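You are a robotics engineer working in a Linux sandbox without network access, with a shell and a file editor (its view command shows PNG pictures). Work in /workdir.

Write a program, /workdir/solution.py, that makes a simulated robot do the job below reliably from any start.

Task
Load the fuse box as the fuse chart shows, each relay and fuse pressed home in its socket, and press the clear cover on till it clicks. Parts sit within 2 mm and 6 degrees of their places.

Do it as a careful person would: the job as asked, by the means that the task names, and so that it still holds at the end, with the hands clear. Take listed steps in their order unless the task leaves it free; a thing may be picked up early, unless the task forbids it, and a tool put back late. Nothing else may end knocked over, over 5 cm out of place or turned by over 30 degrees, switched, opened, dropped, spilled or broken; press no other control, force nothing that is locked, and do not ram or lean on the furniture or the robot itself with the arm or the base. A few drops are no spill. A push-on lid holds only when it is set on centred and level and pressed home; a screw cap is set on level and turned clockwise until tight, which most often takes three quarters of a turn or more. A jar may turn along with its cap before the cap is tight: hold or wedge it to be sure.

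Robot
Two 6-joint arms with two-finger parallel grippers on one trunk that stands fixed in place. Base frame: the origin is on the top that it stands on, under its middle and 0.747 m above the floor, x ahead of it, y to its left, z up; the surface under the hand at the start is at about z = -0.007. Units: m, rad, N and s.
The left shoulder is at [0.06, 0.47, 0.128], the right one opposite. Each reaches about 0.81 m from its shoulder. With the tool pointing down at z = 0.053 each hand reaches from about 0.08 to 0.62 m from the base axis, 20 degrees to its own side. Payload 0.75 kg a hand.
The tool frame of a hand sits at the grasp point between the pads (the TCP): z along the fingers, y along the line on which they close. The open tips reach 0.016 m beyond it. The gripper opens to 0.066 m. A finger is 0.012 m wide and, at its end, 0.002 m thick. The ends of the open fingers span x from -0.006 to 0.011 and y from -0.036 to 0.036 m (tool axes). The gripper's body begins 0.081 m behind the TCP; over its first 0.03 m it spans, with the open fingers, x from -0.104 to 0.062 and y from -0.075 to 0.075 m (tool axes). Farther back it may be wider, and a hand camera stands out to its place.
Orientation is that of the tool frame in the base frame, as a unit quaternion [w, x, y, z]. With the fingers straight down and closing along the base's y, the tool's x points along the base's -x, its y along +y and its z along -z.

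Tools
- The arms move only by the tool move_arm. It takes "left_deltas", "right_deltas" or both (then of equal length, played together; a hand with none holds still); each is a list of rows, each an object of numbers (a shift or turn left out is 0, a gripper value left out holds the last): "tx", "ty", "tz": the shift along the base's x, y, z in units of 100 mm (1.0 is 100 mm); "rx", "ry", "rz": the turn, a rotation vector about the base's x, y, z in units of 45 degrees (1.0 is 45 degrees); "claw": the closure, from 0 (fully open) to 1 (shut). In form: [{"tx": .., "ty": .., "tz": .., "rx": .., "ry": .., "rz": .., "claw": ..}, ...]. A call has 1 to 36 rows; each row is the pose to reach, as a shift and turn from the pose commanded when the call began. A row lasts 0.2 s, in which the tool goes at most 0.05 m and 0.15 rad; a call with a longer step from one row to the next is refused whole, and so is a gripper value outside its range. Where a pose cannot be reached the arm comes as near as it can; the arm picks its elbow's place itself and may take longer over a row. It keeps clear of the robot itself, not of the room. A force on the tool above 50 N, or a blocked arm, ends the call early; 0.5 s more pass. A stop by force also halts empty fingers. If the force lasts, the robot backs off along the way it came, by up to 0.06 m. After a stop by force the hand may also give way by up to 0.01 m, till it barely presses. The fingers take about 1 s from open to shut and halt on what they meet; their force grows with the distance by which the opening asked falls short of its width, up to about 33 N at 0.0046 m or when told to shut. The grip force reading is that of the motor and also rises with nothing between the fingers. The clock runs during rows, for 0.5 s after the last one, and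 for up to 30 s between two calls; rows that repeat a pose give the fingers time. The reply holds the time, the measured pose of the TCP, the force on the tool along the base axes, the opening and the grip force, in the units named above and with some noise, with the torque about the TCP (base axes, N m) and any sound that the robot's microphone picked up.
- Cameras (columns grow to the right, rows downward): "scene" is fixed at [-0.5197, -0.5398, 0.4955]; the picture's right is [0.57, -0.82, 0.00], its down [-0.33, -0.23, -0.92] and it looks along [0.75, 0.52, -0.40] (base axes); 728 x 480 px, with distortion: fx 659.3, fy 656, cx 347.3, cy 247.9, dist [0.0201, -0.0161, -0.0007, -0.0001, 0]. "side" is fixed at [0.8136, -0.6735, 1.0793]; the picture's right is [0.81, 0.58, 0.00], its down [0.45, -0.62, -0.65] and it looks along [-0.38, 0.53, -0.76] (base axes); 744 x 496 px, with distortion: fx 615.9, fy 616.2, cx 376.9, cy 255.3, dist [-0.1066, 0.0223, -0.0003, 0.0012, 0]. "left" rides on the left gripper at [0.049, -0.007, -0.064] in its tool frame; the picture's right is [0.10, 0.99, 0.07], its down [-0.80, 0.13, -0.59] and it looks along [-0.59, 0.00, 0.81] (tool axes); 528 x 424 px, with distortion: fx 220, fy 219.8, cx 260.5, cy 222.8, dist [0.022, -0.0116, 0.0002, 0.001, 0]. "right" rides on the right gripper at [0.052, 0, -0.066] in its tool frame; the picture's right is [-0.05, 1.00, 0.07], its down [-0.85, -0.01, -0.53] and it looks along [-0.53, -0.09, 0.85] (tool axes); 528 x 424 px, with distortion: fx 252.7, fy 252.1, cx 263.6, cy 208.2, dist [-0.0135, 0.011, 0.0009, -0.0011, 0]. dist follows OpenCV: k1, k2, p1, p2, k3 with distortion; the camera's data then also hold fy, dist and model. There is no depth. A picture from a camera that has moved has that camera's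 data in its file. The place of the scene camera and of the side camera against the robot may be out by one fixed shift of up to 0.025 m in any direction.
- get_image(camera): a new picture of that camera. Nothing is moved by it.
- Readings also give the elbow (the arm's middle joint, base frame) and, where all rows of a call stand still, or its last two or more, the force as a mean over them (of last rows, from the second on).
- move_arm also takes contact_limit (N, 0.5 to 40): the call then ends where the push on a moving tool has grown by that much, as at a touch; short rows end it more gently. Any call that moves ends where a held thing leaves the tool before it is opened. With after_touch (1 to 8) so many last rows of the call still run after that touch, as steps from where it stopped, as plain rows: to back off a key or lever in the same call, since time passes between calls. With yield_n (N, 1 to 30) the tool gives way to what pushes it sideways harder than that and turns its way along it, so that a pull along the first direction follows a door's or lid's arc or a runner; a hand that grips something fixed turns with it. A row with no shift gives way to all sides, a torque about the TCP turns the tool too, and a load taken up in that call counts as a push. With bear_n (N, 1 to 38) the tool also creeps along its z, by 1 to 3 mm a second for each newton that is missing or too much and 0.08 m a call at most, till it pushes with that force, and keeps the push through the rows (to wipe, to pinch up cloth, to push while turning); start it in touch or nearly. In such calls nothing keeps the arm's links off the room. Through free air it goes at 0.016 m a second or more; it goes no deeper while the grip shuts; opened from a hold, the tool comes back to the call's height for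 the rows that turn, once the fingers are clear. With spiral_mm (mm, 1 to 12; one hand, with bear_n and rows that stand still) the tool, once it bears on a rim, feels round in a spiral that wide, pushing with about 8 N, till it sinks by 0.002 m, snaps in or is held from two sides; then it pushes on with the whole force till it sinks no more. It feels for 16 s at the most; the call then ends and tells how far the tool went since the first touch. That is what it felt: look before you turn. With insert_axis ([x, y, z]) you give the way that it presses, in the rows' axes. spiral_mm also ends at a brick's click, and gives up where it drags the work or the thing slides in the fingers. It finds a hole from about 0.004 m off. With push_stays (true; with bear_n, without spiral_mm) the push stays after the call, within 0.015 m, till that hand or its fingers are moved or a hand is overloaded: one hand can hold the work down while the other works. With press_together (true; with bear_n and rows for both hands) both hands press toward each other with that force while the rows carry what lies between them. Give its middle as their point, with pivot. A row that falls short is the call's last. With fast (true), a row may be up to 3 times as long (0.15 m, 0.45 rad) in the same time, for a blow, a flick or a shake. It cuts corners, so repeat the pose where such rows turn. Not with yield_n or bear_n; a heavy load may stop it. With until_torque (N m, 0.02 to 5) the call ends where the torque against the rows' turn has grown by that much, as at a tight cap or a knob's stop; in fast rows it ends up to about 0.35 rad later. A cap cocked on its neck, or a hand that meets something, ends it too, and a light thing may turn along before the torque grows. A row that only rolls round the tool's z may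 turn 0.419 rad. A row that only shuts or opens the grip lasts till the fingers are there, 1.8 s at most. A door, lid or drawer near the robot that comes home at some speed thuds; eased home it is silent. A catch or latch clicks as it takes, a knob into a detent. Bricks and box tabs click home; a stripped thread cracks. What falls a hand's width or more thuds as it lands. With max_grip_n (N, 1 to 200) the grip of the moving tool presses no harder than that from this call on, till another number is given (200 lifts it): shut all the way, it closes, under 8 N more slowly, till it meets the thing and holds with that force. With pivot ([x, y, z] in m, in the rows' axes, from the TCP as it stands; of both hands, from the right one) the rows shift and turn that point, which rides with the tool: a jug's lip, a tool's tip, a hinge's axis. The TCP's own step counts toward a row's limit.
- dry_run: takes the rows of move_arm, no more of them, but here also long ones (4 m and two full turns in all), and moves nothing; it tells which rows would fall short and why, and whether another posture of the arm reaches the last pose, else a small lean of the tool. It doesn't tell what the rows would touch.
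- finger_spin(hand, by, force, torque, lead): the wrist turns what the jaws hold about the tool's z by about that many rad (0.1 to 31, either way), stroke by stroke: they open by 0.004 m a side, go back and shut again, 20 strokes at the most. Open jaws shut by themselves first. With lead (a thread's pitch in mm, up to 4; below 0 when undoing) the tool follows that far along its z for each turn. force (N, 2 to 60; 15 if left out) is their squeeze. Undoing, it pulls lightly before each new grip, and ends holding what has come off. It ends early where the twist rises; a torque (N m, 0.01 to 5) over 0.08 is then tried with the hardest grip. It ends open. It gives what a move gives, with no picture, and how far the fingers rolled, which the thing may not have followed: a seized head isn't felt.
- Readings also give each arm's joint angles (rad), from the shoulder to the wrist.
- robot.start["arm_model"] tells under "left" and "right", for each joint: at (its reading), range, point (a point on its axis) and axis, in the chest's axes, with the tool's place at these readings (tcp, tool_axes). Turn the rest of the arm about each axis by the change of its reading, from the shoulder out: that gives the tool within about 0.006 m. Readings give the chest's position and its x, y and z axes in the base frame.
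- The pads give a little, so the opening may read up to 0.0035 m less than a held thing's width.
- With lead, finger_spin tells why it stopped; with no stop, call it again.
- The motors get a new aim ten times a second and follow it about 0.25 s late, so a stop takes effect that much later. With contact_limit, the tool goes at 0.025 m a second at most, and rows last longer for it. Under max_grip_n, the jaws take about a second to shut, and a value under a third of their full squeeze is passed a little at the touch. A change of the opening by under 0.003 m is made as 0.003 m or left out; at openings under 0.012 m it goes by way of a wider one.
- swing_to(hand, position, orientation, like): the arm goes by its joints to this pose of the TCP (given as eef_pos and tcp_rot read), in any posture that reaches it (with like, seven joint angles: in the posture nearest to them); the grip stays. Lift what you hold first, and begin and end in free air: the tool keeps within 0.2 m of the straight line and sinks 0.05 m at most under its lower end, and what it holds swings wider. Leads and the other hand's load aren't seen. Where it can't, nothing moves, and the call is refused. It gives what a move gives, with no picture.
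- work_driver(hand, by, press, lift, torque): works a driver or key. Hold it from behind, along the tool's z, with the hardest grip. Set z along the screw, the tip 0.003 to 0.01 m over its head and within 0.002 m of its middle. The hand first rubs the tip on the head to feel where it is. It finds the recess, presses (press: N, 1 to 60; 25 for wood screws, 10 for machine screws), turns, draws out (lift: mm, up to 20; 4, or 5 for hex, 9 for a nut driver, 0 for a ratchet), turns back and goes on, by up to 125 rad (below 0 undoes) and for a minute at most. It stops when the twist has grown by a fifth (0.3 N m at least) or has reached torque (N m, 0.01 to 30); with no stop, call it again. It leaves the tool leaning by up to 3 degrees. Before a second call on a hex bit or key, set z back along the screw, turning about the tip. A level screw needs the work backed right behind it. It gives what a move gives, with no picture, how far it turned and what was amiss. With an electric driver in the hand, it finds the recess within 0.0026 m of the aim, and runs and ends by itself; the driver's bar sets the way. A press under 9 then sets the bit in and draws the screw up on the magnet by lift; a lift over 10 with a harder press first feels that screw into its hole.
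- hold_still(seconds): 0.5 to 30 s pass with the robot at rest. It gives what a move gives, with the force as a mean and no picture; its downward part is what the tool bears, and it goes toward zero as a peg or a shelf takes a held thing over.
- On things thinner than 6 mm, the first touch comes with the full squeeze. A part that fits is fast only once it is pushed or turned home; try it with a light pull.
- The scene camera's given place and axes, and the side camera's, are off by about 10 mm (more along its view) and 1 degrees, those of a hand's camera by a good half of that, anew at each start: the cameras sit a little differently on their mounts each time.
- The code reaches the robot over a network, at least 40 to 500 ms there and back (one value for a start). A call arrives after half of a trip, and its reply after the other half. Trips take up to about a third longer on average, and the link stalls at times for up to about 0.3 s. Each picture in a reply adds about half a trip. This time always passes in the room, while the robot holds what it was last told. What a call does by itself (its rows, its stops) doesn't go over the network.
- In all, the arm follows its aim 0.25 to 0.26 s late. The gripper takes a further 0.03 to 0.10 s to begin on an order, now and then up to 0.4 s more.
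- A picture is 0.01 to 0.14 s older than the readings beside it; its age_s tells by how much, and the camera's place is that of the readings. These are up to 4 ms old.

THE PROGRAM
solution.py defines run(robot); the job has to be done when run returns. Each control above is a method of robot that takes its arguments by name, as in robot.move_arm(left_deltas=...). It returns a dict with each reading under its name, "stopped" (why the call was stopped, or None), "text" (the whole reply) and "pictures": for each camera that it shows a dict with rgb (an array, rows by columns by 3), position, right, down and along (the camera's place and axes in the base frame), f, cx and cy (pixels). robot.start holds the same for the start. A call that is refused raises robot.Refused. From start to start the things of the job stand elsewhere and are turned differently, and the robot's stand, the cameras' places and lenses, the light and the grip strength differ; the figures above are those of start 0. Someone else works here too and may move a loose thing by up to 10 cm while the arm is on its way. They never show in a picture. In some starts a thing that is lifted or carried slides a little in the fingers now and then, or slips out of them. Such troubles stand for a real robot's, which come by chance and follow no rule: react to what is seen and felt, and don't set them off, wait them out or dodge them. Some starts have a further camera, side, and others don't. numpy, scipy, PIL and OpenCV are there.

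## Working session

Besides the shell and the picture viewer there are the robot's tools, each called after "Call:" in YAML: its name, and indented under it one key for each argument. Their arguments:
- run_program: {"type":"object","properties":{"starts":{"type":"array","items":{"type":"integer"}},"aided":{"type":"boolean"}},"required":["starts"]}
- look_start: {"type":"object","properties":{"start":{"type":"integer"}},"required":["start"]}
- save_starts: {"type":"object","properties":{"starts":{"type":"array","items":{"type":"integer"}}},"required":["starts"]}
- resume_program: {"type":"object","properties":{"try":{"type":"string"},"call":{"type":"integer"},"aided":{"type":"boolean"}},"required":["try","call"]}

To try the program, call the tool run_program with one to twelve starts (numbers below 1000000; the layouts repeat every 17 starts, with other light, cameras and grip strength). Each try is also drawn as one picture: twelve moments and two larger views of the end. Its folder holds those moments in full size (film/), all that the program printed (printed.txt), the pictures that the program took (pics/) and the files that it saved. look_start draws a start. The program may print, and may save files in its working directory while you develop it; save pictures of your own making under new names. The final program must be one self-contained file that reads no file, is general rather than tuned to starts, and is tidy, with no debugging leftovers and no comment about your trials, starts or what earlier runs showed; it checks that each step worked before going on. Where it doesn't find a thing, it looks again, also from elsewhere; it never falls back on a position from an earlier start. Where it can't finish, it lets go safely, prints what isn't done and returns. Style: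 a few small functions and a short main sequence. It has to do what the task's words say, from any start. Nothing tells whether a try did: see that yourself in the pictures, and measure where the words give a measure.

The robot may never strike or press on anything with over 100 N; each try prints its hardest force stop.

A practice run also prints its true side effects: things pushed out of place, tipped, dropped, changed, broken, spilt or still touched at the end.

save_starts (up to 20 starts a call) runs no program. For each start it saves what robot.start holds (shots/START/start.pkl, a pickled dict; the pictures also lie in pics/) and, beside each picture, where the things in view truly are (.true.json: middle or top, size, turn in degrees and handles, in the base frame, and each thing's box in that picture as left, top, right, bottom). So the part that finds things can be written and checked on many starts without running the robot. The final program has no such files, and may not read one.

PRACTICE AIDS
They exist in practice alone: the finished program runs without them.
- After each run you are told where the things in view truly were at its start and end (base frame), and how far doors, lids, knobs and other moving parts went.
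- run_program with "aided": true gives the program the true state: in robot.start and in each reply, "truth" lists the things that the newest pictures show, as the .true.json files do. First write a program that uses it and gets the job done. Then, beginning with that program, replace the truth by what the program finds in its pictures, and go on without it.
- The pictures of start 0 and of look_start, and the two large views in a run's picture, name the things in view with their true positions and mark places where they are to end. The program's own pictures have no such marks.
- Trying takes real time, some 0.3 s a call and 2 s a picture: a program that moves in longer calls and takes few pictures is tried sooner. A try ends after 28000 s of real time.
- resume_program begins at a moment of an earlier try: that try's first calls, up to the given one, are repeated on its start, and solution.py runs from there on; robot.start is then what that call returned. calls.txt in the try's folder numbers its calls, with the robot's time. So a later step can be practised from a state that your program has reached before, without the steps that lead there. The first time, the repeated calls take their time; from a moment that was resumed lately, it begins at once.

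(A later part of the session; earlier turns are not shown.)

```bash
cd /workdir && cat build.sh && cat src/a_geometry.py src/b_arm.py
```

```text
#!/bin/bash
cd /workdir; cat src/[a-y]_*.py > core.py
"""Loads the fuse box as its chart shows and presses the cover on.

Lengths are in metres and angles in radians; a pose is a 4 x 4 matrix in the base frame.
"""
from contextlib import suppress
from functools import lru_cache
from itertools import product

import cv2
import numpy as np
from numpy.linalg import inv, norm
from scipy import ndimage
from scipy.optimize import least_squares, linear_sum_assignment
from scipy.spatial.transform import Rotation

MM = 0.001
X, Y, Z = np.eye(3)


class Trouble(Exception):
    """A step did not work out."""


# ---------------------------------------------------------------- geometry

def pose(place=(0, 0, 0), turn=(0, 0, 0)):
    """The pose at a place, turned by a rotation vector."""
    T = np.eye(4)
    T[:3, :3] = cv2.Rodrigues(np.array(turn, float))[0]
    T[:3, 3] = place
    return T


def spin(axis, angle):
    return pose(turn=axis * angle)


def turn_of(T):
    return Rotation.from_matrix(T[:3, :3]).as_rotvec()


def carry(T, points):
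    return points @ T[:3, :3].T + T[:3, 3]


def nudged(T, step):
    """The pose shifted by step[:3] and turned in place by step[3:]."""
    return pose(T[:3, 3] + step[:3], step[3:6]) @ pose(-T[:3, 3]) @ T


def unit(v):
    return v / (norm(v, axis=-1, keepdims=True) + 1e-12)


def heading(v):
    return np.arctan2(v[1], v[0])


def lattice(low, high, step):
    """Points that fill a block, its faces included."""
    axes = [np.linspace(a, b, int(np.ceil(abs(b - a) / step)) + 1) for a, b in zip(low, high)]
    return np.array(list(product(*axes)))


# ---------------------------------------------------------------- the arm's build

UPPER_ARM, BEND = np.hypot(0.05955, 0.3), np.arctan2(0.05955, 0.3)
FOREARM, HAND = 0.3, 0.1998
JOINT_LOW = np.array([-3.05, -1.81, 0.42, -3.05, 0.2, -3.05])
JOINT_HIGH = np.array([3.05, 1.22, 3.1, 3.05, 2.19, 3.05])
DOWN = spin(Y, np.pi)
OPEN = 0.0661


def shoulder(side):
    return np.array([0.06, 0.47 * side, 0.1282])


def links(side, q):
    """The frames of the six joints and of the tool; side is 1 on the left and -1 on the right."""
    steps = [pose(shoulder(side), Z * q[0]), spin(Y, q[1] + BEND),
             pose(Z * UPPER_ARM, Y * (q[2] - BEND - np.pi / 2)), pose(X * FOREARM, X * q[3]),
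             spin(Y, q[4]), spin(X, q[5]), pose(X * HAND, Y * np.pi / 2)]
    for i in range(1, 7):
        steps[i] = steps[i - 1] @ steps[i]
    return steps


def joints_for(side, T):
    """The joint angles for a tool pose, or NaN where it is too far."""
    wrist = T[:3, 3] - HAND * T[:3, 2] - shoulder(side)
    d = norm(wrist)
    if not 0.05 < d < UPPER_ARM + FOREARM:
        return np.full(6, np.nan)
    lift = np.arccos(wrist[2] / d) - BEND - np.arccos((UPPER_ARM**2 + d**2 - FOREARM**2) / (2 * UPPER_ARM * d))
    elbow = BEND + np.arccos((d**2 - UPPER_ARM**2 - FOREARM**2) / (2 * UPPER_ARM * FOREARM))
    M = spin(Y, np.pi / 2 - lift - elbow) @ spin(Z, -heading(wrist)) @ T @ spin(Y, -np.pi / 2)
    return np.array([heading(wrist), lift, elbow, np.arctan2(M[1, 0], -M[2, 0]),
                     np.arccos(np.clip(M[0, 0], -1, 1)), np.arctan2(M[0, 1], M[0, 2])])


def jacobian(side, q, point=(0, 0, 0)):
    """How a point of the tool shifts (three rows) and turns (three rows) with each joint."""
    frames = links(side, q)
    at = carry(frames[6], np.array(point))
    axes = [F[:3, k] for F, k in zip(frames, (2, 1, 1, 0, 1, 0))]
    return np.array([np.r_[np.cross(a, at - F[:3, 3]), a] for a, F in zip(axes, frames)]).T


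def log(*what): print(*[w.round(1) if isinstance(w, np.ndarray) else round(w, 2) if isinstance(w, float) else w for w in what], file=open('log.txt', 'a'))  # DEV
# ---------------------------------------------------------------- moving an arm

SAG = np.array([0, 0.038, 0.033, 0.1, 0.03, 0])
DRAG = np.array([0.005, 0.012, 0.007, 0.004, 0.003, 0.006])
STIFFNESS = np.array([150, 330, 260, 60, 70, 10])


def between(side, a, b, pace=1.0):
    """Rows from one set of joint angles to another, at a share of the full speed."""
    poses = [links(side, q)[6] for q in np.linspace(a, b, 9)]
    steps = [inv(S) @ T for S, T in zip(poses, poses[1:])]
    rows = max(max(norm(S[:3, 3]) / 0.047, norm(turn_of(S)) / 0.142) * 8 for S in steps)
    return list(np.linspace(a, b, int(max(rows, abs(b - a).max() / 0.2) / pace) + 2)[1:])


class Arm:
    """One arm: what it was told, what it reads, what it holds, and how its readings and camera are off."""

    def __init__(self, robot, name):
        self.robot, self.name, self.reply = robot, name, robot.start
        self.side = 1 if name == "left" else -1
        self.told, self.load, self.held, self.heard = self.read(), None, None, ""
        self.stated_mount = inv(self.read_pose()) @ camera_pose(robot.start["pictures"][name])
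        self.mount, self.offsets, self.shift = self.stated_mount, np.zeros(6), np.zeros(3)
        self.gain, self.table = np.ones(3), None

    def reading(self, what):
        return np.array(self.reply[f"{self.name}_{what}"])

    def width(self):
        return float(self.reading("gripper_width"))

    def read_pose(self):
        return pose(self.reading("eef_pos"), Rotation.from_quat(np.roll(self.reading("tcp_rot"), -1)).as_rotvec())

    def read(self):
        return joints_for(self.side, self.read_pose())

    def place(self, q=None):
        """The true pose of the tool at these joint readings, or now."""
        return pose(self.shift) @ links(self.side, (self.read() if q is None else q) + self.offsets)[6]

    def solve(self, T):
        """The joint readings at which the tool truly has this pose."""
        return joints_for(self.side, pose(-self.shift) @ T) - self.offsets

    def reaches(self, T, spare=0.06):
        q = self.solve(T)
        return np.all((JOINT_LOW + spare < q) & (q < JOINT_HIGH - spare))

    def sag(self, q):
        return SAG * jacobian(self.side, q, -0.1 * Z)[2]

    def reset(self):
        """Tells the arm outright to stay where it is, so that later rows start from a known command."""
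        self.told = self.read() + self.sag(self.read())
        T = links(self.side, self.told)[6]
        with suppress(self.robot.Refused):
            self.reply = self.robot.swing_to(
                hand=self.name, position=T[:3, 3].tolist(), like=self.reading("joint angles").tolist(),
                orientation=np.roll(Rotation.from_matrix(T[:3, :3]).as_quat(), 1).tolist())

    def rows(self, path, width=None):
        start = links(self.side, self.told)[6]
        claw = {} if width is None else {"claw": float(np.clip(1 - width / OPEN, 0, 1))}
        poses = [links(self.side, q)[6] for q in path]
        deltas = [np.r_[(T - start)[:3, 3] * 10, turn_of(T @ inv(start)) * 4 / np.pi].tolist() for T in poses]
        return {f"{self.name}_deltas": [dict(zip(("tx", "ty", "tz", "rx", "ry", "rz"), d)) | claw for d in deltas]}

    def play(self, goals, pace=1.0, width=None):
        """Commands the joints through these angles."""
        path = [q for a, b in zip([self.told, *goals], goals) for q in between(self.side, a, b, pace)]
        while path:
            now, path = path[:36], path[36:]
            self.reply = self.robot.move_arm(**self.rows(now, width))
            self.told, self.heard = now[-1], self.heard + str(self.reply.get("heard", ""))
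            why = self.reply["stopped"] or "out of reach" in self.reply["text"] and "out of reach"
            if why:
                log('stop', [l for l in self.reply['text'].split('\n') if 'reach' in l])  # DEV
                self.reset()
                raise Trouble(f"the {self.name} arm stopped: {why}")

    def glide(self, T, pace=0.3, push=0):
        """Goes straight to a nearby pose, past the joints' sag and friction, and then bears down by so many newtons."""
        now, start = self.read(), self.place()
        step = np.r_[(T - start)[:3, 3], turn_of(T @ inv(start))]
        poses = [nudged(start, step * t) for t in np.linspace(0.1, 1, int(norm(step[:3]) / 0.013) + 2)]
        if not all(self.reaches(P, -0.05) for P in poses):
            raise Trouble(f"the {self.name} arm does not reach there")
        path = [self.solve(P) for P in poses]
        way = np.tanh((path[-1] - now) / 0.001)
        lag = np.clip(self.told - now - self.sag(now), -2 * DRAG, 2 * DRAG)
        goals = [q + self.sag(q) + lag + way * np.maximum(DRAG - lag * np.sign(way), 0) for q in path]
        self.play(goals + [goals[-1] - push * jacobian(self.side, path[-1], 0.012 * Z)[2] / STIFFNESS], pace)

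    def hone(self, T, within=(0.7, 0.7, 1.5)):
        """Goes to a nearby pose and corrects until it is met within so many millimetres."""
        for _ in range(4):
            if norm((self.place() - T)[:3, 3] / within) > MM:
                self.glide(T)

    def grip(self, width):
        self.play([self.told], width=width)

    def look(self):
        """A picture taken at rest."""
        for _ in range(3):
            view = View(self, self.robot.get_image(camera=self.name)["pictures"][self.name])
            if abs(view.q - self.read()).max() < 0.0025:
                break
            self.play([self.told])
        return view


# ---------------------------------------------------------------- pictures

def camera_pose(picture):
    axes = np.column_stack([picture["right"], picture["down"], picture["along"]])
    return pose(picture["position"], Rotation.from_matrix(axes).as_rotvec())


class View:
    """A hand camera's picture, freed of distortion, and the joint readings it was taken at."""

    def __init__(self, arm, picture):
        self.arm, self.width, self.labels = arm, arm.width(), None
        self.q = joints_for(arm.side, camera_pose(picture) @ inv(arm.stated_mount))
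        self.K = np.array([[picture["f"], 0, picture["cx"]], [0, picture.get("fy", picture["f"]), picture["cy"]], Z])
        self.size = picture["rgb"].shape[1::-1]
        maps = cv2.initUndistortRectifyMap(self.K, np.array(picture.get("dist", np.zeros(5))), None, self.K,
                                           self.size, cv2.CV_32F)
        self.rgb = cv2.remap(picture["rgb"], *maps, cv2.INTER_LANCZOS4, borderMode=cv2.BORDER_REPLICATE)
        self.locate()

    def locate(self):
        self.T = self.arm.place(self.q) @ self.arm.mount
        return self

    def pixels(self, points, T=None):
        """Where points show in the picture; those behind the camera land far outside."""
        T = self.T if T is None else T
        p = (points - T[:3, 3]) @ T[:3, :3]
        return p[..., :2] / np.maximum(p[..., 2:], 1e-4) * self.K[[0, 1], [0, 1]] + self.K[:2, 2]

    def inside(self, uv, margin=2):
        return np.all((uv > margin) & (uv < np.array(self.size) - 1 - margin), -1)

    def rays(self, uv):
        return unit(np.insert(np.array(uv, float), 2, 1, -1) @ inv(self.K).T @ self.T[:3, :3].T)

    def on_level(self, uv, z):
        rays = self.rays(uv)
        return self.T[:3, 3] + rays * (z - self.T[2, 3]) / np.minimum(rays[..., 2:], -1e-3)


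def sample(image, uv, how=cv2.INTER_LINEAR):
    """The picture's values at a table of pixel places."""
    return cv2.remap(image, np.clip(uv, -99, 9999).astype(np.float32), None, how)


def edges_near(view, image, points, along, outward, reach):
    """For points on a thing's edges: where the picture falls off outward, the edge normals, and the contrast."""
    uv = view.pixels(points)
    normal = unit((view.pixels(points + along * 1e-4) - uv)[:, ::-1] * [1, -1])
    normal *= np.sign(((view.pixels(points + outward * 1e-4) - uv) * normal).sum(1))[:, None]
    steps = np.arange(-reach - 1, reach + 1.01, 0.5)
    profile = sample(image, uv[:, None] + steps[:, None] * normal[:, None], cv2.INTER_CUBIC)
    fall = profile[:, :-2] - profile[:, 2:]
    if fall.ndim == 3:
        fall = norm(fall, axis=2)
    k = (fall[:, 1:-1] * np.exp(-0.5 * (steps[2:-2] / reach)**2)).argmax(1) + 1
    a, b, c = (fall[np.arange(len(k)), k + i] for i in (-1, 0, 1))
    found = steps[k + 1] + np.clip(0.25 * (a - c) / np.minimum(a - 2 * b + c, -1e-6), -1, 1)
    return uv + found[:, None] * normal, normal, b * ((b >= a) & (b >= c) & view.inside(uv, reach + 2))
```

```bash
cd /workdir && cat src/c_box.py src/d_room.py
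```

```text
# ---------------------------------------------------------------- the box (millimetres, at its nominal size)

# The fuse chart, seen from the yellow label, from left to right and from the back row to the front.
CHART = [[("power", "black"), ("micro", "grey"), ("power", "black"), ("micro", "grey"), ("power", "black")],
         [("large", colour) for colour in ("orange", "yellow", "blue", "green", "red")],
         [("small", colour) for colour in ("red", "green", "blue", "tan", "yellow", "red")]]
ROWS = [(39, 43.9, 43.5), (39, 0, 43.5), (32, -40, 38)]  # pitch, y and height of each row's sockets
SOCKET_TOP = {"power": (32.35, 26.15), "micro": (27.4, 19.7), "large": (33.4, 13.3), "small": (23.3, 9.5)}
BODY = {"power": (28, 22, 26.8), "micro": (23, 15.5, 26), "large": (29.2, 8.9, 21.5), "small": (19.1, 5.1, 12.5)}
BLADE = {"power": (6.3, 0.8, 11), "micro": (4.8, 0.8, 11), "large": (8.2, 0.8, 12.6), "small": (5.2, 0.65, 6.5)}
BLADE_PLACES = {"power": list(product((-8, 8), (-5.5, 5.5))), "micro": list(product((-6, 6), (-4, 4))),
                "large": [(-8.2, 0), (8.2, 0)], "small": [(-4.65, 0), (4.65, 0)]}
SOCKETS = [(kind, colour, np.array([(i - (len(row) - 1) / 2) * pitch, y, z]))
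           for row, (pitch, y, z) in zip(CHART, ROWS) for i, (kind, colour) in enumerate(row)]


def box_patches(sockets):
    """Middle, size and brightness of each socket's top and slots."""
    for kind, _, middle in sockets:
        yield middle, np.array([*SOCKET_TOP[kind], 0]), 1
        for x, y in BLADE_PLACES[kind]:
            yield middle + (x, y, 0), np.array([BLADE[kind][0] + 1.6, 1.8, 0]), -1


def box_edges(sockets=SOCKETS):
    """Points on the patches' edges, with the way along the edge and the way to its dark side."""
    found = []
    for (middle, size, bright), s in product(box_patches(sockets), (-1, 1)):
        for t in np.linspace(-0.38, 0.38, 7) if bright > 0 else (-0.2, 0, 0.2):
            found.append(((middle + size * (t, s / 2, 0)) * MM, X, Y * s * bright))
        for t in np.linspace(-0.25, 0.25, 4) if bright > 0 else (0,):
            found.append(((middle + size * (s / 2, t, 0)) * MM, Y, X * s * bright))
    return np.transpose(found, (1, 0, 2))


def plan_view(view, image, T, half, step):
    """The picture as laid onto the xy plane of a pose."""
    x, y = np.meshgrid(np.arange(-half[0], half[0]), np.arange(-half[1], half[1]))
    return sample(image, view.pixels(carry(T, np.dstack([x, y, 0 * x]) * step)))


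def detail(image):
    return np.float32(image) - cv2.GaussianBlur(np.float32(image), (0, 0), 5)


def match_box(view, guess, half, turns):
    """Looks for the pattern of sockets around a guess; gives the match and where the sockets seem to be."""
    level = guess @ pose(Z * 0.042)
    grey = plan_view(view, cv2.GaussianBlur(view.rgb.min(2), (0, 0), 0.7), level, half, 2 * MM)
    grey, best = detail(np.sqrt(grey + np.indices(grey.shape)[0] % 2)), (-1, None)
    for turn, size in product(turns, np.arange(0.8, 1.22, 0.04)):
        S = spin(Z, turn)[:3, :3] * [size, size, 0]
        pattern = np.zeros((60, 100), np.uint8)
        for middle, extent, bright in box_patches(SOCKETS):
            if bright > 0:
                corners = (middle + extent * [[-.5, -.5, 0], [.5, -.5, 0], [.5, .5, 0], [-.5, .5, 0]]) @ S.T
                cv2.fillConvexPoly(pattern, np.int32((corners[:, :2] / 2 + (50, 30)) * 16), 255, cv2.LINE_8, 4)
        _, match, _, at = cv2.minMaxLoc(cv2.matchTemplate(grey, detail(pattern), cv2.TM_CCOEFF_NORMED))
        if match > best[0]:
            shift = np.r_[np.add(at, (50, 30)) - half, 0] * 2
            best = match, carry(level, (np.array([s[2] for s in SOCKETS]) @ S.T + shift) * MM)
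    return best


def fit_box(view, T, scale=1.0, reaches=(6, 4, 3, 2, 2)):
    """Lays the box's edges onto the picture; gives its pose and the edge points that fit."""
    points, along, outward = box_edges()
    grey = view.rgb.mean(2, dtype=np.float32)
    for reach in reaches:
        R = T[:3, :3].T
        uv, normal, contrast = edges_near(view, grey, carry(T, points * scale), along @ R, outward @ R, reach)
        seen = contrast > 6
        if seen.sum() < 30:
            return T, points[:0]

        def misses(step):
            return ((view.pixels(carry(nudged(T, step), points[seen] * scale)) - uv[seen]) * normal[seen]).sum(1)
        fit = least_squares(misses, np.zeros(6), loss="cauchy", f_scale=reach / 5, x_scale=[MM] * 3 + [0.01] * 3,
                            max_nfev=15)
        T = nudged(T, fit.x)
    return T, points[seen][abs(fit.fun) < 0.6]


def sight_box(view, guess, half=(80, 60), turns=np.radians([-8, -4, 0, 4, 8])):
    """Finds the box in one picture, taking it to be of nominal size."""
    middles = np.array([s[2] for s in SOCKETS]) * MM
    uv = view.pixels(match_box(view, guess, half, turns)[1])
    step = least_squares(lambda s: np.r_[np.ravel(view.pixels(carry(nudged(guess, s), middles)) - uv), s[3:5] * 300],
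                         np.zeros(6), loss="soft_l1").x
    return fit_box(view, nudged(guess, step))


def search_box(view):
    """Finds the box anywhere in front of the robot, turned any way."""
    guesses = [pose((0.3, 0, 0), Z * a) for a in np.radians(np.arange(0, 360, 5))]
    matches = sorted(((*match_box(view, G, (130, 130), [0]), G) for G in guesses), key=lambda m: -m[0])
    fits = [sight_box(view, pose(middles.mean(0) * (1, 1, 0), turn_of(G))) for _, middles, G in matches[:6]]
    return max(fits, key=lambda fit: len(fit[1]))


def calibrate(arms, views, guess):
    """Finds the joint offsets, arm places and camera mounts that make all pictures of the box agree.

    Gives the box's pose and its size against the nominal one.
    """
    sightings = [(view, *sight_box(view, guess)) for view in views]
    marks = [(view, points[::12], view.pixels(carry(T, points[::12]))) for view, T, points in sightings if len(points) > 330]
    spread = np.r_[1, 1, 1, 1, 0.05, np.tile([0.04] * 5 + [0.003] * 3 + [0.006] * 3 + [0.03] * 3, 2)]

    def misses(x):
        for arm, e in zip(arms, x[5:].reshape(2, -1)):
            arm.offsets, arm.shift, arm.mount = np.r_[e[:5], 0], e[5:8], nudged(arm.stated_mount, e[8:])
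        box = nudged(guess, np.r_[x[:3], 0, 0, x[3]])
        return [np.ravel(view.locate().pixels(carry(box, points * (1 + x[4]))) - uv) for view, points, uv in marks]

    x = np.zeros(len(spread))
    for limit in (2, 0.7, 0.7):
        if min(sum(view.arm is arm for view, _, _ in marks) for arm in arms) < 6:
            raise Trouble("the box was not seen well enough")
        x = least_squares(lambda x: np.concatenate(misses(x) + [x / spread / 2]), x,
                          x_scale=np.minimum(spread, 0.03), loss="soft_l1", f_scale=limit).x
        marks = [mark for mark, miss in zip(marks, misses(x)) if np.sqrt(np.mean(miss**2)) < limit]
    print('calibration rms', np.concatenate(misses(x)).std().round(2), len(marks))  # DEV
    return nudged(guess, np.r_[x[:3], 0, 0, x[3]]), 1 + x[4]


def finger_point(side, width, up, across, out):
    """A point of a finger: up from its tip, and from 0 to 1 across its pad and out from it."""
    x = -1.5 * MM - 0.18 * up + across * (10 * MM + 0.45 * up)
    return np.array([x, side * (width / 2 + out * (MM + 0.3 * up)), 15.3 * MM - up])


def calibrate_roll(arm, views):
    """Finds the last joint's offset from where the open fingers show in the pictures."""
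    view = views[0].locate()
    dark = -np.sqrt(np.percentile([v.rgb.mean(2, dtype=np.float32) for v in views], 85, axis=0)).astype(np.float32)
    places = [(side, OPEN, up, k, k) for side in (-1, 1) for k in (0, 1) for up in np.arange(2, 26) * MM]
    points = np.array([finger_point(*p) for p in places])
    along = unit(np.array([finger_point(s, w, 0, a, o) for s, w, _, a, o in places]) - points)
    outward = unit(points - np.array([finger_point(s, w, up, 0.5, 0.5) for s, w, up, _, _ in places]))
    tool = arm.place(view.q)

    def contrast(roll):
        inner, outer = sample(dark, view.pixels(carry(tool @ spin(Z, roll), points + outward * [[[-MM]], [[MM]]])))
        return np.mean(inner - outer)

    T = tool @ spin(Z, max(np.arange(-0.25, 0.25, 0.01), key=contrast))
    uv, normal, _ = edges_near(view, dark, carry(T, points), along @ T[:3, :3].T, outward @ T[:3, :3].T, 4)
    x = least_squares(lambda x: np.r_[((view.pixels(carry(T @ pose(x[:3] * MM, Z * x[3]), points)) - uv) * normal).sum(1),
                                      x[:3]], np.zeros(4), loss="soft_l1").x
    roll = turn_of(inv(tool) @ T)[2] + x[3]
    print('roll', x[:3].round(1), np.degrees(roll).round(1))  # DEV
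    arm.offsets[5] += roll
    arm.mount = spin(Z, -roll) @ arm.mount
    for view in views:
        view.locate()


# ---------------------------------------------------------------- keeping clear

CELL, CORNER, CELLS = 2 * MM, np.array([-0.2, -0.7]), (550, 700)
GRID = CORNER + np.moveaxis(np.indices(CELLS), 0, 2) * CELL
HAND_POINTS = np.vstack([lattice(*block, 17) for block in (
    ((-25, -75, -100), (25, 75, -75)), ((42, -16, -92), (62, 16, -72)),
    ((-106, -22, -130), (-25, 22, -100)), ((-33, -33, -235), (33, 33, -100)))]) * MM
FOREARM_POINTS = lattice((-300, -35, -35), (0, 35, 35), 35) * MM


def cell_of(points):
    index = np.clip(np.rint((points[..., :2] - CORNER) / CELL).astype(int), 0, np.subtract(CELLS, 1))
    return index[..., 0], index[..., 1]


@lru_cache
def finger_points(width):
    ups = np.array([0, 3, 6, 10, 15, 22, 30, 42, 56, 72]) * MM
    return np.array([finger_point(*p) for p in product((-1, 1), [width], ups, np.linspace(0, 1, 5), (0, 1))])


def front_points(arm):
    """Points of the fingers and of what they hold."""
    load = [] if arm.load is None else [carry(arm.held, arm.load.corners.reshape(-1, 3)), carry(arm.held, arm.load.edges[0])]
    return np.vstack([finger_points(arm.width()), *load])


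def raised(T, height):
    return pose(Z * height) @ T


def slant(bearing, lean):
    """The unit vector that leans from straight up toward a bearing."""
    return np.array([np.cos(bearing) * np.sin(lean), np.sin(bearing) * np.sin(lean), np.cos(lean)])


SLANTS = [Z] + [slant(*np.radians(a)) for a in product(range(0, 360, 20), (10, 20, 30, 40, 50))]


def unseen_heights():
    """What has to be reckoned with before the table has been looked over."""
    radius = norm(GRID, axis=2)
    return 0.09 + np.clip((radius - 0.57) * 1.8, 0, 0.22) + 0.4 * (radius < 0.04)


class Space:
    """Where an arm may go, given a map of heights."""

    def __init__(self, heights):
        self.maps = {aside: cv2.dilate(np.float32(heights), cv2.getStructuringElement(cv2.MORPH_ELLIPSE, (aside + 1,) * 2))
                     for aside in (0, 2, 4, 10)}

    def gap(self, points, aside=10):
        """The least height of these points over all that is within so many millimetres of them sideways."""
        return (points[..., 2] - self.maps[aside][cell_of(points)]).min()

    def clearance(self, arm, q, front=HAND_POINTS[:1]):
        frames = links(arm.side, q + arm.offsets)
        return self.gap(arm.shift + np.vstack([carry(frames[3], FOREARM_POINTS), carry(frames[6], HAND_POINTS),
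                                               carry(frames[6], front)]))

    def admits(self, arm, T, front=HAND_POINTS[:1], gap=0.006):
        return arm.reaches(T) and self.clearance(arm, arm.solve(T), front) > gap

    def above(self, arm, T, front):
        """The nearest pose over this one that is free to travel from, or None."""
        return next((raised(T, z) for z in (0.035, 0.05, 0.07, 0.09, 0.11) if self.admits(arm, raised(T, z), front, 0.018)), None)

    def route(self, arm, T, front):
        """Joint angles that lead to a pose by the lowest free way, or None."""
        start, goal = arm.read(), arm.solve(T)
        middle = arm.solve(pose((0.27, 0.27 * arm.side, 0.2)) @ DOWN)
        middle[5] = (start[5] + goal[5]) / 2
        need = min(0.02, self.clearance(arm, start, front), self.clearance(arm, goal, front)) - 0.003
        for via, lift in product(([], [middle]), (0, 0.08, 0.17, 0.3, 0.45)):
            up = -lift * np.eye(6)[1]
            stops = [start + up, *via, goal + up, goal] if lift else [*via, goal]
            if all(self.clearance(arm, q, front) > need
                   for a, b in zip([start, *stops], stops) for q in between(arm.side, a, b, 0.4)):
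                return stops

    def travel(self, arm, T, width=None):
        stops = self.route(arm, T, np.vstack([front_points(arm), finger_points(width or 0)]))
        if stops is None:
            raise Trouble(f"no free way for the {arm.name} arm")
        goals = [q + arm.sag(q) + DRAG * np.tanh((q - last) / 0.003) for last, q in zip([arm.read(), *stops], stops)]
        arm.play(goals + goals[-1:], width=width)

    def allows(self, arm, *poses):
        """Whether there is a way through these poses on which the arm also keeps clear of its own base."""
        stops = self.route(arm, poses[0], front_points(arm))
        if stops is None or norm((carry(poses[-1], HAND_POINTS) - shoulder(arm.side))[:, :2], axis=1).min() > 0.18:
            return stops is not None
        stops += [arm.solve(T) for T in poses[1:]]
        path = [q for a, b in zip([arm.told, *stops], stops) for q in between(arm.side, a, b, 3)]
        text = arm.robot.dry_run(**arm.rows(path[:36]))["text"]
        if "fall short" in text: log('dry', len(path), text[:150])  # DEV
        return "fall short" not in text

    def look(self, arm, target, distance, wish=Z, roll=0, ways=SLANTS):
        """A picture of a target, as nearly from the wished way and with the wished wrist roll as can be."""
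        options = sorted(product(ways, (0, -0.6, 0.6, -1.2, 1.2, -2, 2), (1, 1.25, 1.5)),
                         key=lambda o: norm(o[0] - wish) + 0.3 * abs(o[1]) + o[2])
        for way, more, farther in options:
            T = (pose(target + way * distance * farther, unit(np.cross(Z, way)) * np.arccos(way[2]))
                 @ spin(Z, heading(target - shoulder(arm.side)) + roll + more) @ DOWN @ spin(Y, 0.19) @ pose(-arm.mount[:3, 3]))
            if self.admits(arm, T, finger_points(OPEN), 0.022) and self.allows(arm, T):
                self.travel(arm, T, OPEN)
                return arm.look()
        raise Trouble("no free place to look from")
```

```bash
cd /workdir && cat src/e_parts.py
```

```text
# ---------------------------------------------------------------- colours

LABELS = ["hidden", "other", "table", "tint", "black", "grey", "white", "warm", "green", "blue"]
TONES = {"red": (0, 0.68), "orange": (19, 0.55), "tan": (35, 0.38), "yellow": (47, 0.52)}  # hue and saturation


def hue_of(rgb):
    """Hue in degrees, saturation and brightness."""
    r, g, b = np.moveaxis(rgb, -1, 0)
    x, y, value = r - (g + b) / 2, 0.866 * (g - b), np.maximum(np.maximum(r, g), b)
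    return np.degrees(np.arctan2(y, x)), np.hypot(x, y) / (value + 15), value


def unhidden(view):
    """The pixels that the hand's own fingers leave free."""
    free, tool = np.ones(view.rgb.shape[:2], np.uint8), view.arm.place(view.q)
    for side in (-1, 1):
        blade = [finger_point(side, view.width, *p) for p in product((0, 0.03, 0.07), (0, 1), (0, 1))]
        for points in (blade, blade[4:] + [(0.033, side * 0.15, -0.04), (-0.03, side * 0.15, -0.06)]):
            cv2.fillConvexPoly(free, cv2.convexHull(np.int32(view.pixels(carry(tool, np.array(points))))), 0)
    return cv2.erode(free, np.ones((7, 7))) > 0


def colours_at(views, points):
    """The colours that the pictures show at these points."""
    return np.vstack([sample(v.rgb, v.pixels(points[None]))[sample(np.uint8(unhidden(v)), v.pixels(points[None])) > 0]
                      * v.arm.gain for v in views])


def balance_colours(arm, views, box, scale):
    """Sets the camera's gain by the sockets' grey, and notes the table's colour."""
    tops = np.array([middle + X * x for _, _, middle in SOCKETS[:5] for x in (-6, 0, 6)]) * MM * scale
    arm.gain = np.float32(arm.gain * (145, 148, 155) / np.median(colours_at(views, carry(box, tops)), 0))
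    around = colours_at(views, lattice((0.1, -0.4, box[2, 3]), (0.45, 0.4, box[2, 3]), 0.01))
    arm.table = np.median(around[(around[:, 1] > 1.15 * around[:, 0]) & (around[:, 1] > 95)], 0)


def labels_of(view):
    """Names the colour of each pixel."""
    if view.labels is None:
        hue, strength, value = hue_of(view.rgb * view.arm.gain)
        table_hue, table_strength, table_value = hue_of(view.arm.table)
        greenish = abs(hue % 360 - table_hue % 360) < 30
        tests = {"hidden": ~unhidden(view),
                 "black": (value < 42) | (value < 112) & (strength * (value + 15) < 16),
                 "warm": (strength > 0.22) & (-25 < hue) & (hue < 75),
                 "blue": (strength > 0.27) & (-160 < hue) & (hue < -115),
                 "green": (abs(hue - 138) < 22) & (strength * value > table_strength * table_value
                                                   + np.where(value > 1.22 * table_value, 8, 22)),
                 "tint": greenish & (value < 0.7 * table_value),
                 "table": greenish & (strength > 0.62 * table_strength),
                 "white": (strength > 0.03) & (abs(hue - 40) < 60),
                 "grey": strength < 0.16}
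        view.labels = np.select(list(tests.values()), list(map(LABELS.index, tests)), LABELS.index("other")).astype(np.uint8)
    return view.labels


def label_for(colour):
    return "warm" if colour in TONES else colour


def labels_at(view, points):
    return sample(labels_of(view), view.pixels(points), cv2.INTER_NEAREST)


# ---------------------------------------------------------------- things in pictures

def worth(rest=-1, **scores):
    """What each colour counts where a block should show."""
    return np.array([({"hidden": 0} | scores).get(name, rest) for name in LABELS], np.float32)


class Shape:
    """A thing as upright blocks, each given by x, y, foot, width, depth and height in mm, and by its colours."""

    def __init__(self, blocks, scale):
        numbers = np.array([block[:6] for block in blocks]) * MM * scale
        self.halves, self.worths = numbers[:, 3:] / 2, np.array([block[6] for block in blocks])
        self.middles = numbers[:, :3] + self.halves * Z
        self.corners = self.middles[:, None] + self.halves[:, None] * list(product((-1, 1), repeat=3))
        self.alike = np.all(self.worths[:, None] == self.worths, 2)
        self.patches, self.edges = ([np.array(c) for c in zip(*rows)] for rows in (self.list_patches(), self.list_edges()))

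    def list_patches(self):
        """Small pieces of the outer surface: middle, normal times area, and block."""
        for (block, half), axis, s in product(enumerate(self.halves), np.eye(3), (-1, 1)):
            counts = np.where(axis, 1, np.ceil(half * 5.5 / self.halves.max())).astype(int)
            area = 4 * half.prod() / (half @ axis) / counts.prod()
            for index in np.ndindex(*counts * (half[axis == 0].min() > MM / 2)):
                middle = self.middles[block] + half * ((2 * np.array(index) + 1) / counts - 1 + s * axis)
                if not np.all(abs(middle + s * axis * 1e-5 - self.middles) < self.halves, 1).any():
                    yield middle, s * axis * area, block

    def list_edges(self):
        """Points on the edges, with the way along, the way outward and the block."""
        for (block, half), k, a, b in product(enumerate(self.halves), range(3), (-1, 1), (-1, 1)):
            along, u, v = np.roll(np.eye(3), -k, 0)
            count = int(half[k] * 16 / self.halves.max())
            for t in (np.arange(count) - (count - 1) / 2) * 1.5 / max(count, 1):
                yield self.middles[block] + half * (a * u + b * v + t * along), along, a * u + b * v, block

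    def likeness(self, views, turns, places):
        """How well the pictures' colours suit each of many poses, about 1 for the right one."""
        points, normals, blocks = self.patches
        points, normals = points @ turns.transpose(0, 2, 1) + places[:, None], normals @ turns.transpose(0, 2, 1)
        total = 0
        for view in views:
            area = np.maximum(normals @ unit(view.T[:3, 3] - places[0]), 0)
            total = total + (area * self.worths[blocks, labels_at(view, points)]).sum(1)
        return total / len(views) / (0.33 * norm(self.patches[1], axis=1).sum())

    def crossings(self, view, T, points):
        """Which blocks lie on the lines of sight to points in the thing's frame, and which of them in front."""
        to_eye = unit(carry(inv(T), view.T[:3, 3]) - points)[:, None] + 1e-9
        ends = (self.middles + self.halves * [[[[-1]]], [[[1]]]] - points[:, None]) / to_eye
        enter, leave = ends.min(0).max(2), ends.max(0).min(2)
        return enter < leave, (enter < leave) & (leave > 0)

    def outline(self, view, T):
        """The edge points that stand against another colour in this picture, the ways along and outward."""
        points, along, outward, blocks = self.edges
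        crossed, in_front = self.crossings(view, T, points + outward * 0.1 * MM)
        keep = ~np.any(in_front | crossed & self.alike[blocks], 1) & (labels_at(view, carry(T, points)[None])[0] > 0)
        return carry(T, points[keep]), along[keep] @ T[:3, :3].T, outward[keep] @ T[:3, :3].T


class Part(Shape):
    """A relay or fuse: x across its width, z toward its head, the origin where the blades begin."""

    def __init__(self, kind, colour, socket, scale):
        (w, t, h), own, length = BODY[kind], label_for(colour), BLADE[kind][2]
        if kind in ("power", "micro"):
            dark, metal = worth(black=1, tint=0.3, warm=0), worth(warm=2, **{own: 0})
            can = dark if own == "black" else worth(grey=1, other=0, white=-0.5, black=-0.3, warm=-0.3)
            blocks = [(0, 0, 0, w, t, 2.5, dark), (0, 0, 2.5, w - 0.6, t - 1.1, h - 2.5, can)]
        else:
            plastic, metal = worth(grey=-0.5, white=-0.5, **{own: 1}), worth(grey=1, white=0.3, other=0, **{own: 0})
            blocks = [(0, 0, 0, w - 0.9, t - 1.2, h - 2, plastic), (0, 0, h - 2, w, t, 2, plastic)]
        super().__init__(blocks + [(x, y, -length, *BLADE[kind], metal) for x, y in BLADE_PLACES[kind]], scale)
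        self.name = f"{colour} {kind} {'relay' if kind in ('power', 'micro') else 'fuse'}"
        self.kind, self.colour, self.looks, self.socket = kind, colour, (kind, own), pose(socket * MM * scale)
        self.size, self.blade = np.array(BODY[kind]) * MM * scale, length * MM * scale
        self.centre = Z * self.size[2] / 2
        self.T, self.tone, self.seated = None, None, False

    def tone_in(self, views):
        """Hue and saturation of the body."""
        hue, strength, _ = hue_of(colours_at(views, carry(self.T, self.centre + lattice(-self.size / 4, self.size / 4, 0.002))))
        warm = (strength > 0.22) & (abs(hue - 25) < 50)
        return np.median([hue[warm], strength[warm]], 1) if warm.any() else np.zeros(2)


LYING = spin(X, np.pi / 2)


def search_pose(shape, views, centre, table):
    """Climbs from many poses around a centre toward the ones that suit the colours best."""
    random = np.random.default_rng(0)
    rests = [(LYING, 12), (spin(X, 0.9), 8), (spin(Y, np.pi / 2), 6), (np.eye(4), 4), (DOWN, 4)]
    turns = np.array([(spin(Z, a) @ rest)[:3, :3] for rest, n in rests for a in np.arange(n) * (2 if n > 4 else 1) * np.pi / n])
    centres, n = np.tile(centre, (len(turns), 1)), 10
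    corners = lattice(-shape.size / 2, shape.size / 2, 1)
    for step in np.geomspace(1, 0.12, 14):
        noise = random.normal(size=(len(turns) * n, 6)) * step * (np.arange(len(turns) * n) % n > 0)[:, None]
        turns = Rotation.from_rotvec(noise[:, 3:] * (0.1, 0.1, 0.2)).as_matrix() @ np.repeat(turns, n, 0)
        centres = np.repeat(centres, n, 0) + noise[:, :3] * shape.size[0] * 0.1
        centres[:, 2] = np.maximum(centres[:, 2], table - MM - (turns[:, 2] @ corners.T).min(1))
        score = shape.likeness(views, turns, centres - turns @ shape.centre) - 0.06 * np.arccos(abs(turns[:, 2, 1]) * 0.9999)
        best = score.reshape(-1, n).argmax(1) + np.arange(0, len(turns), n)
        best = best[np.argsort(-score[best])][:max(4, int(len(best) * 0.8))]
        turns, centres = turns[best], centres[best]
    return [pose(c - R @ shape.centre, turn_of(R)) for R, c in zip(turns, centres)]


def edge_misses(found, T):
    """How many pixels a thing's points lie beside the edges found for them."""
    return np.concatenate([[]] + [((view.pixels(carry(T, points)) - uv) * normal).sum(1) for view, points, uv, normal in found])


def refine_pose(shape, views, T, spread=(0.003, 0.003, 0.003, 0.1, 0.1, 0.1), reaches=(4, 3, 2, 1.5)):
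    """Lays the outline onto the pictures' edges, within a spread along the thing's own axes.

    Gives the pose and the share of the outline that is found.
    """
    x = np.zeros(6)
    for reach in reaches:
        now, found, count = T @ pose(x[:3], x[3:]), [], 0
        for view in views:
            points, along, outward = shape.outline(view, now)
            if len(points):
                uv, normal, contrast = edges_near(view, np.float32(view.rgb), points, along, outward, reach)
                found.append((view, *(a[contrast > 8] for a in (carry(inv(now), points), uv, normal))))
                count += len(points)
        soft = reach / 4
        x = least_squares(lambda x: np.r_[np.arcsinh(edge_misses(found, T @ pose(x[:3], x[3:])) / soft) * soft, x / spread],
                          x, x_scale=spread, max_nfev=8).x
    T = T @ pose(x[:3], x[3:])
    return T, np.sum(abs(edge_misses(found, T)) < 0.7) / max(count, 20)


def likeness(shape, views, T):
    return shape.likeness(views, T[None, :3, :3], T[None, :3, 3])[0]


def fit_part(part, views, centre, ground, *guesses):
    """The pose of a part that rests on a map of heights near a centre, and how sure it is, up to about 1."""
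    fits = []
    for T in (*guesses, *search_pose(part, views, centre, ground.min())):
        T, share = refine_pose(part, views, T)
        points = carry(T, part.edges[0])
        afloat = np.clip((points[:, 2] - ground[cell_of(points)]).min() - 0.003, 0, 0.01)
        fits.append((T, (share + likeness(part, views, T)) / 2 - 30 * afloat))
    return max(fits, key=lambda fit: fit[1])
```

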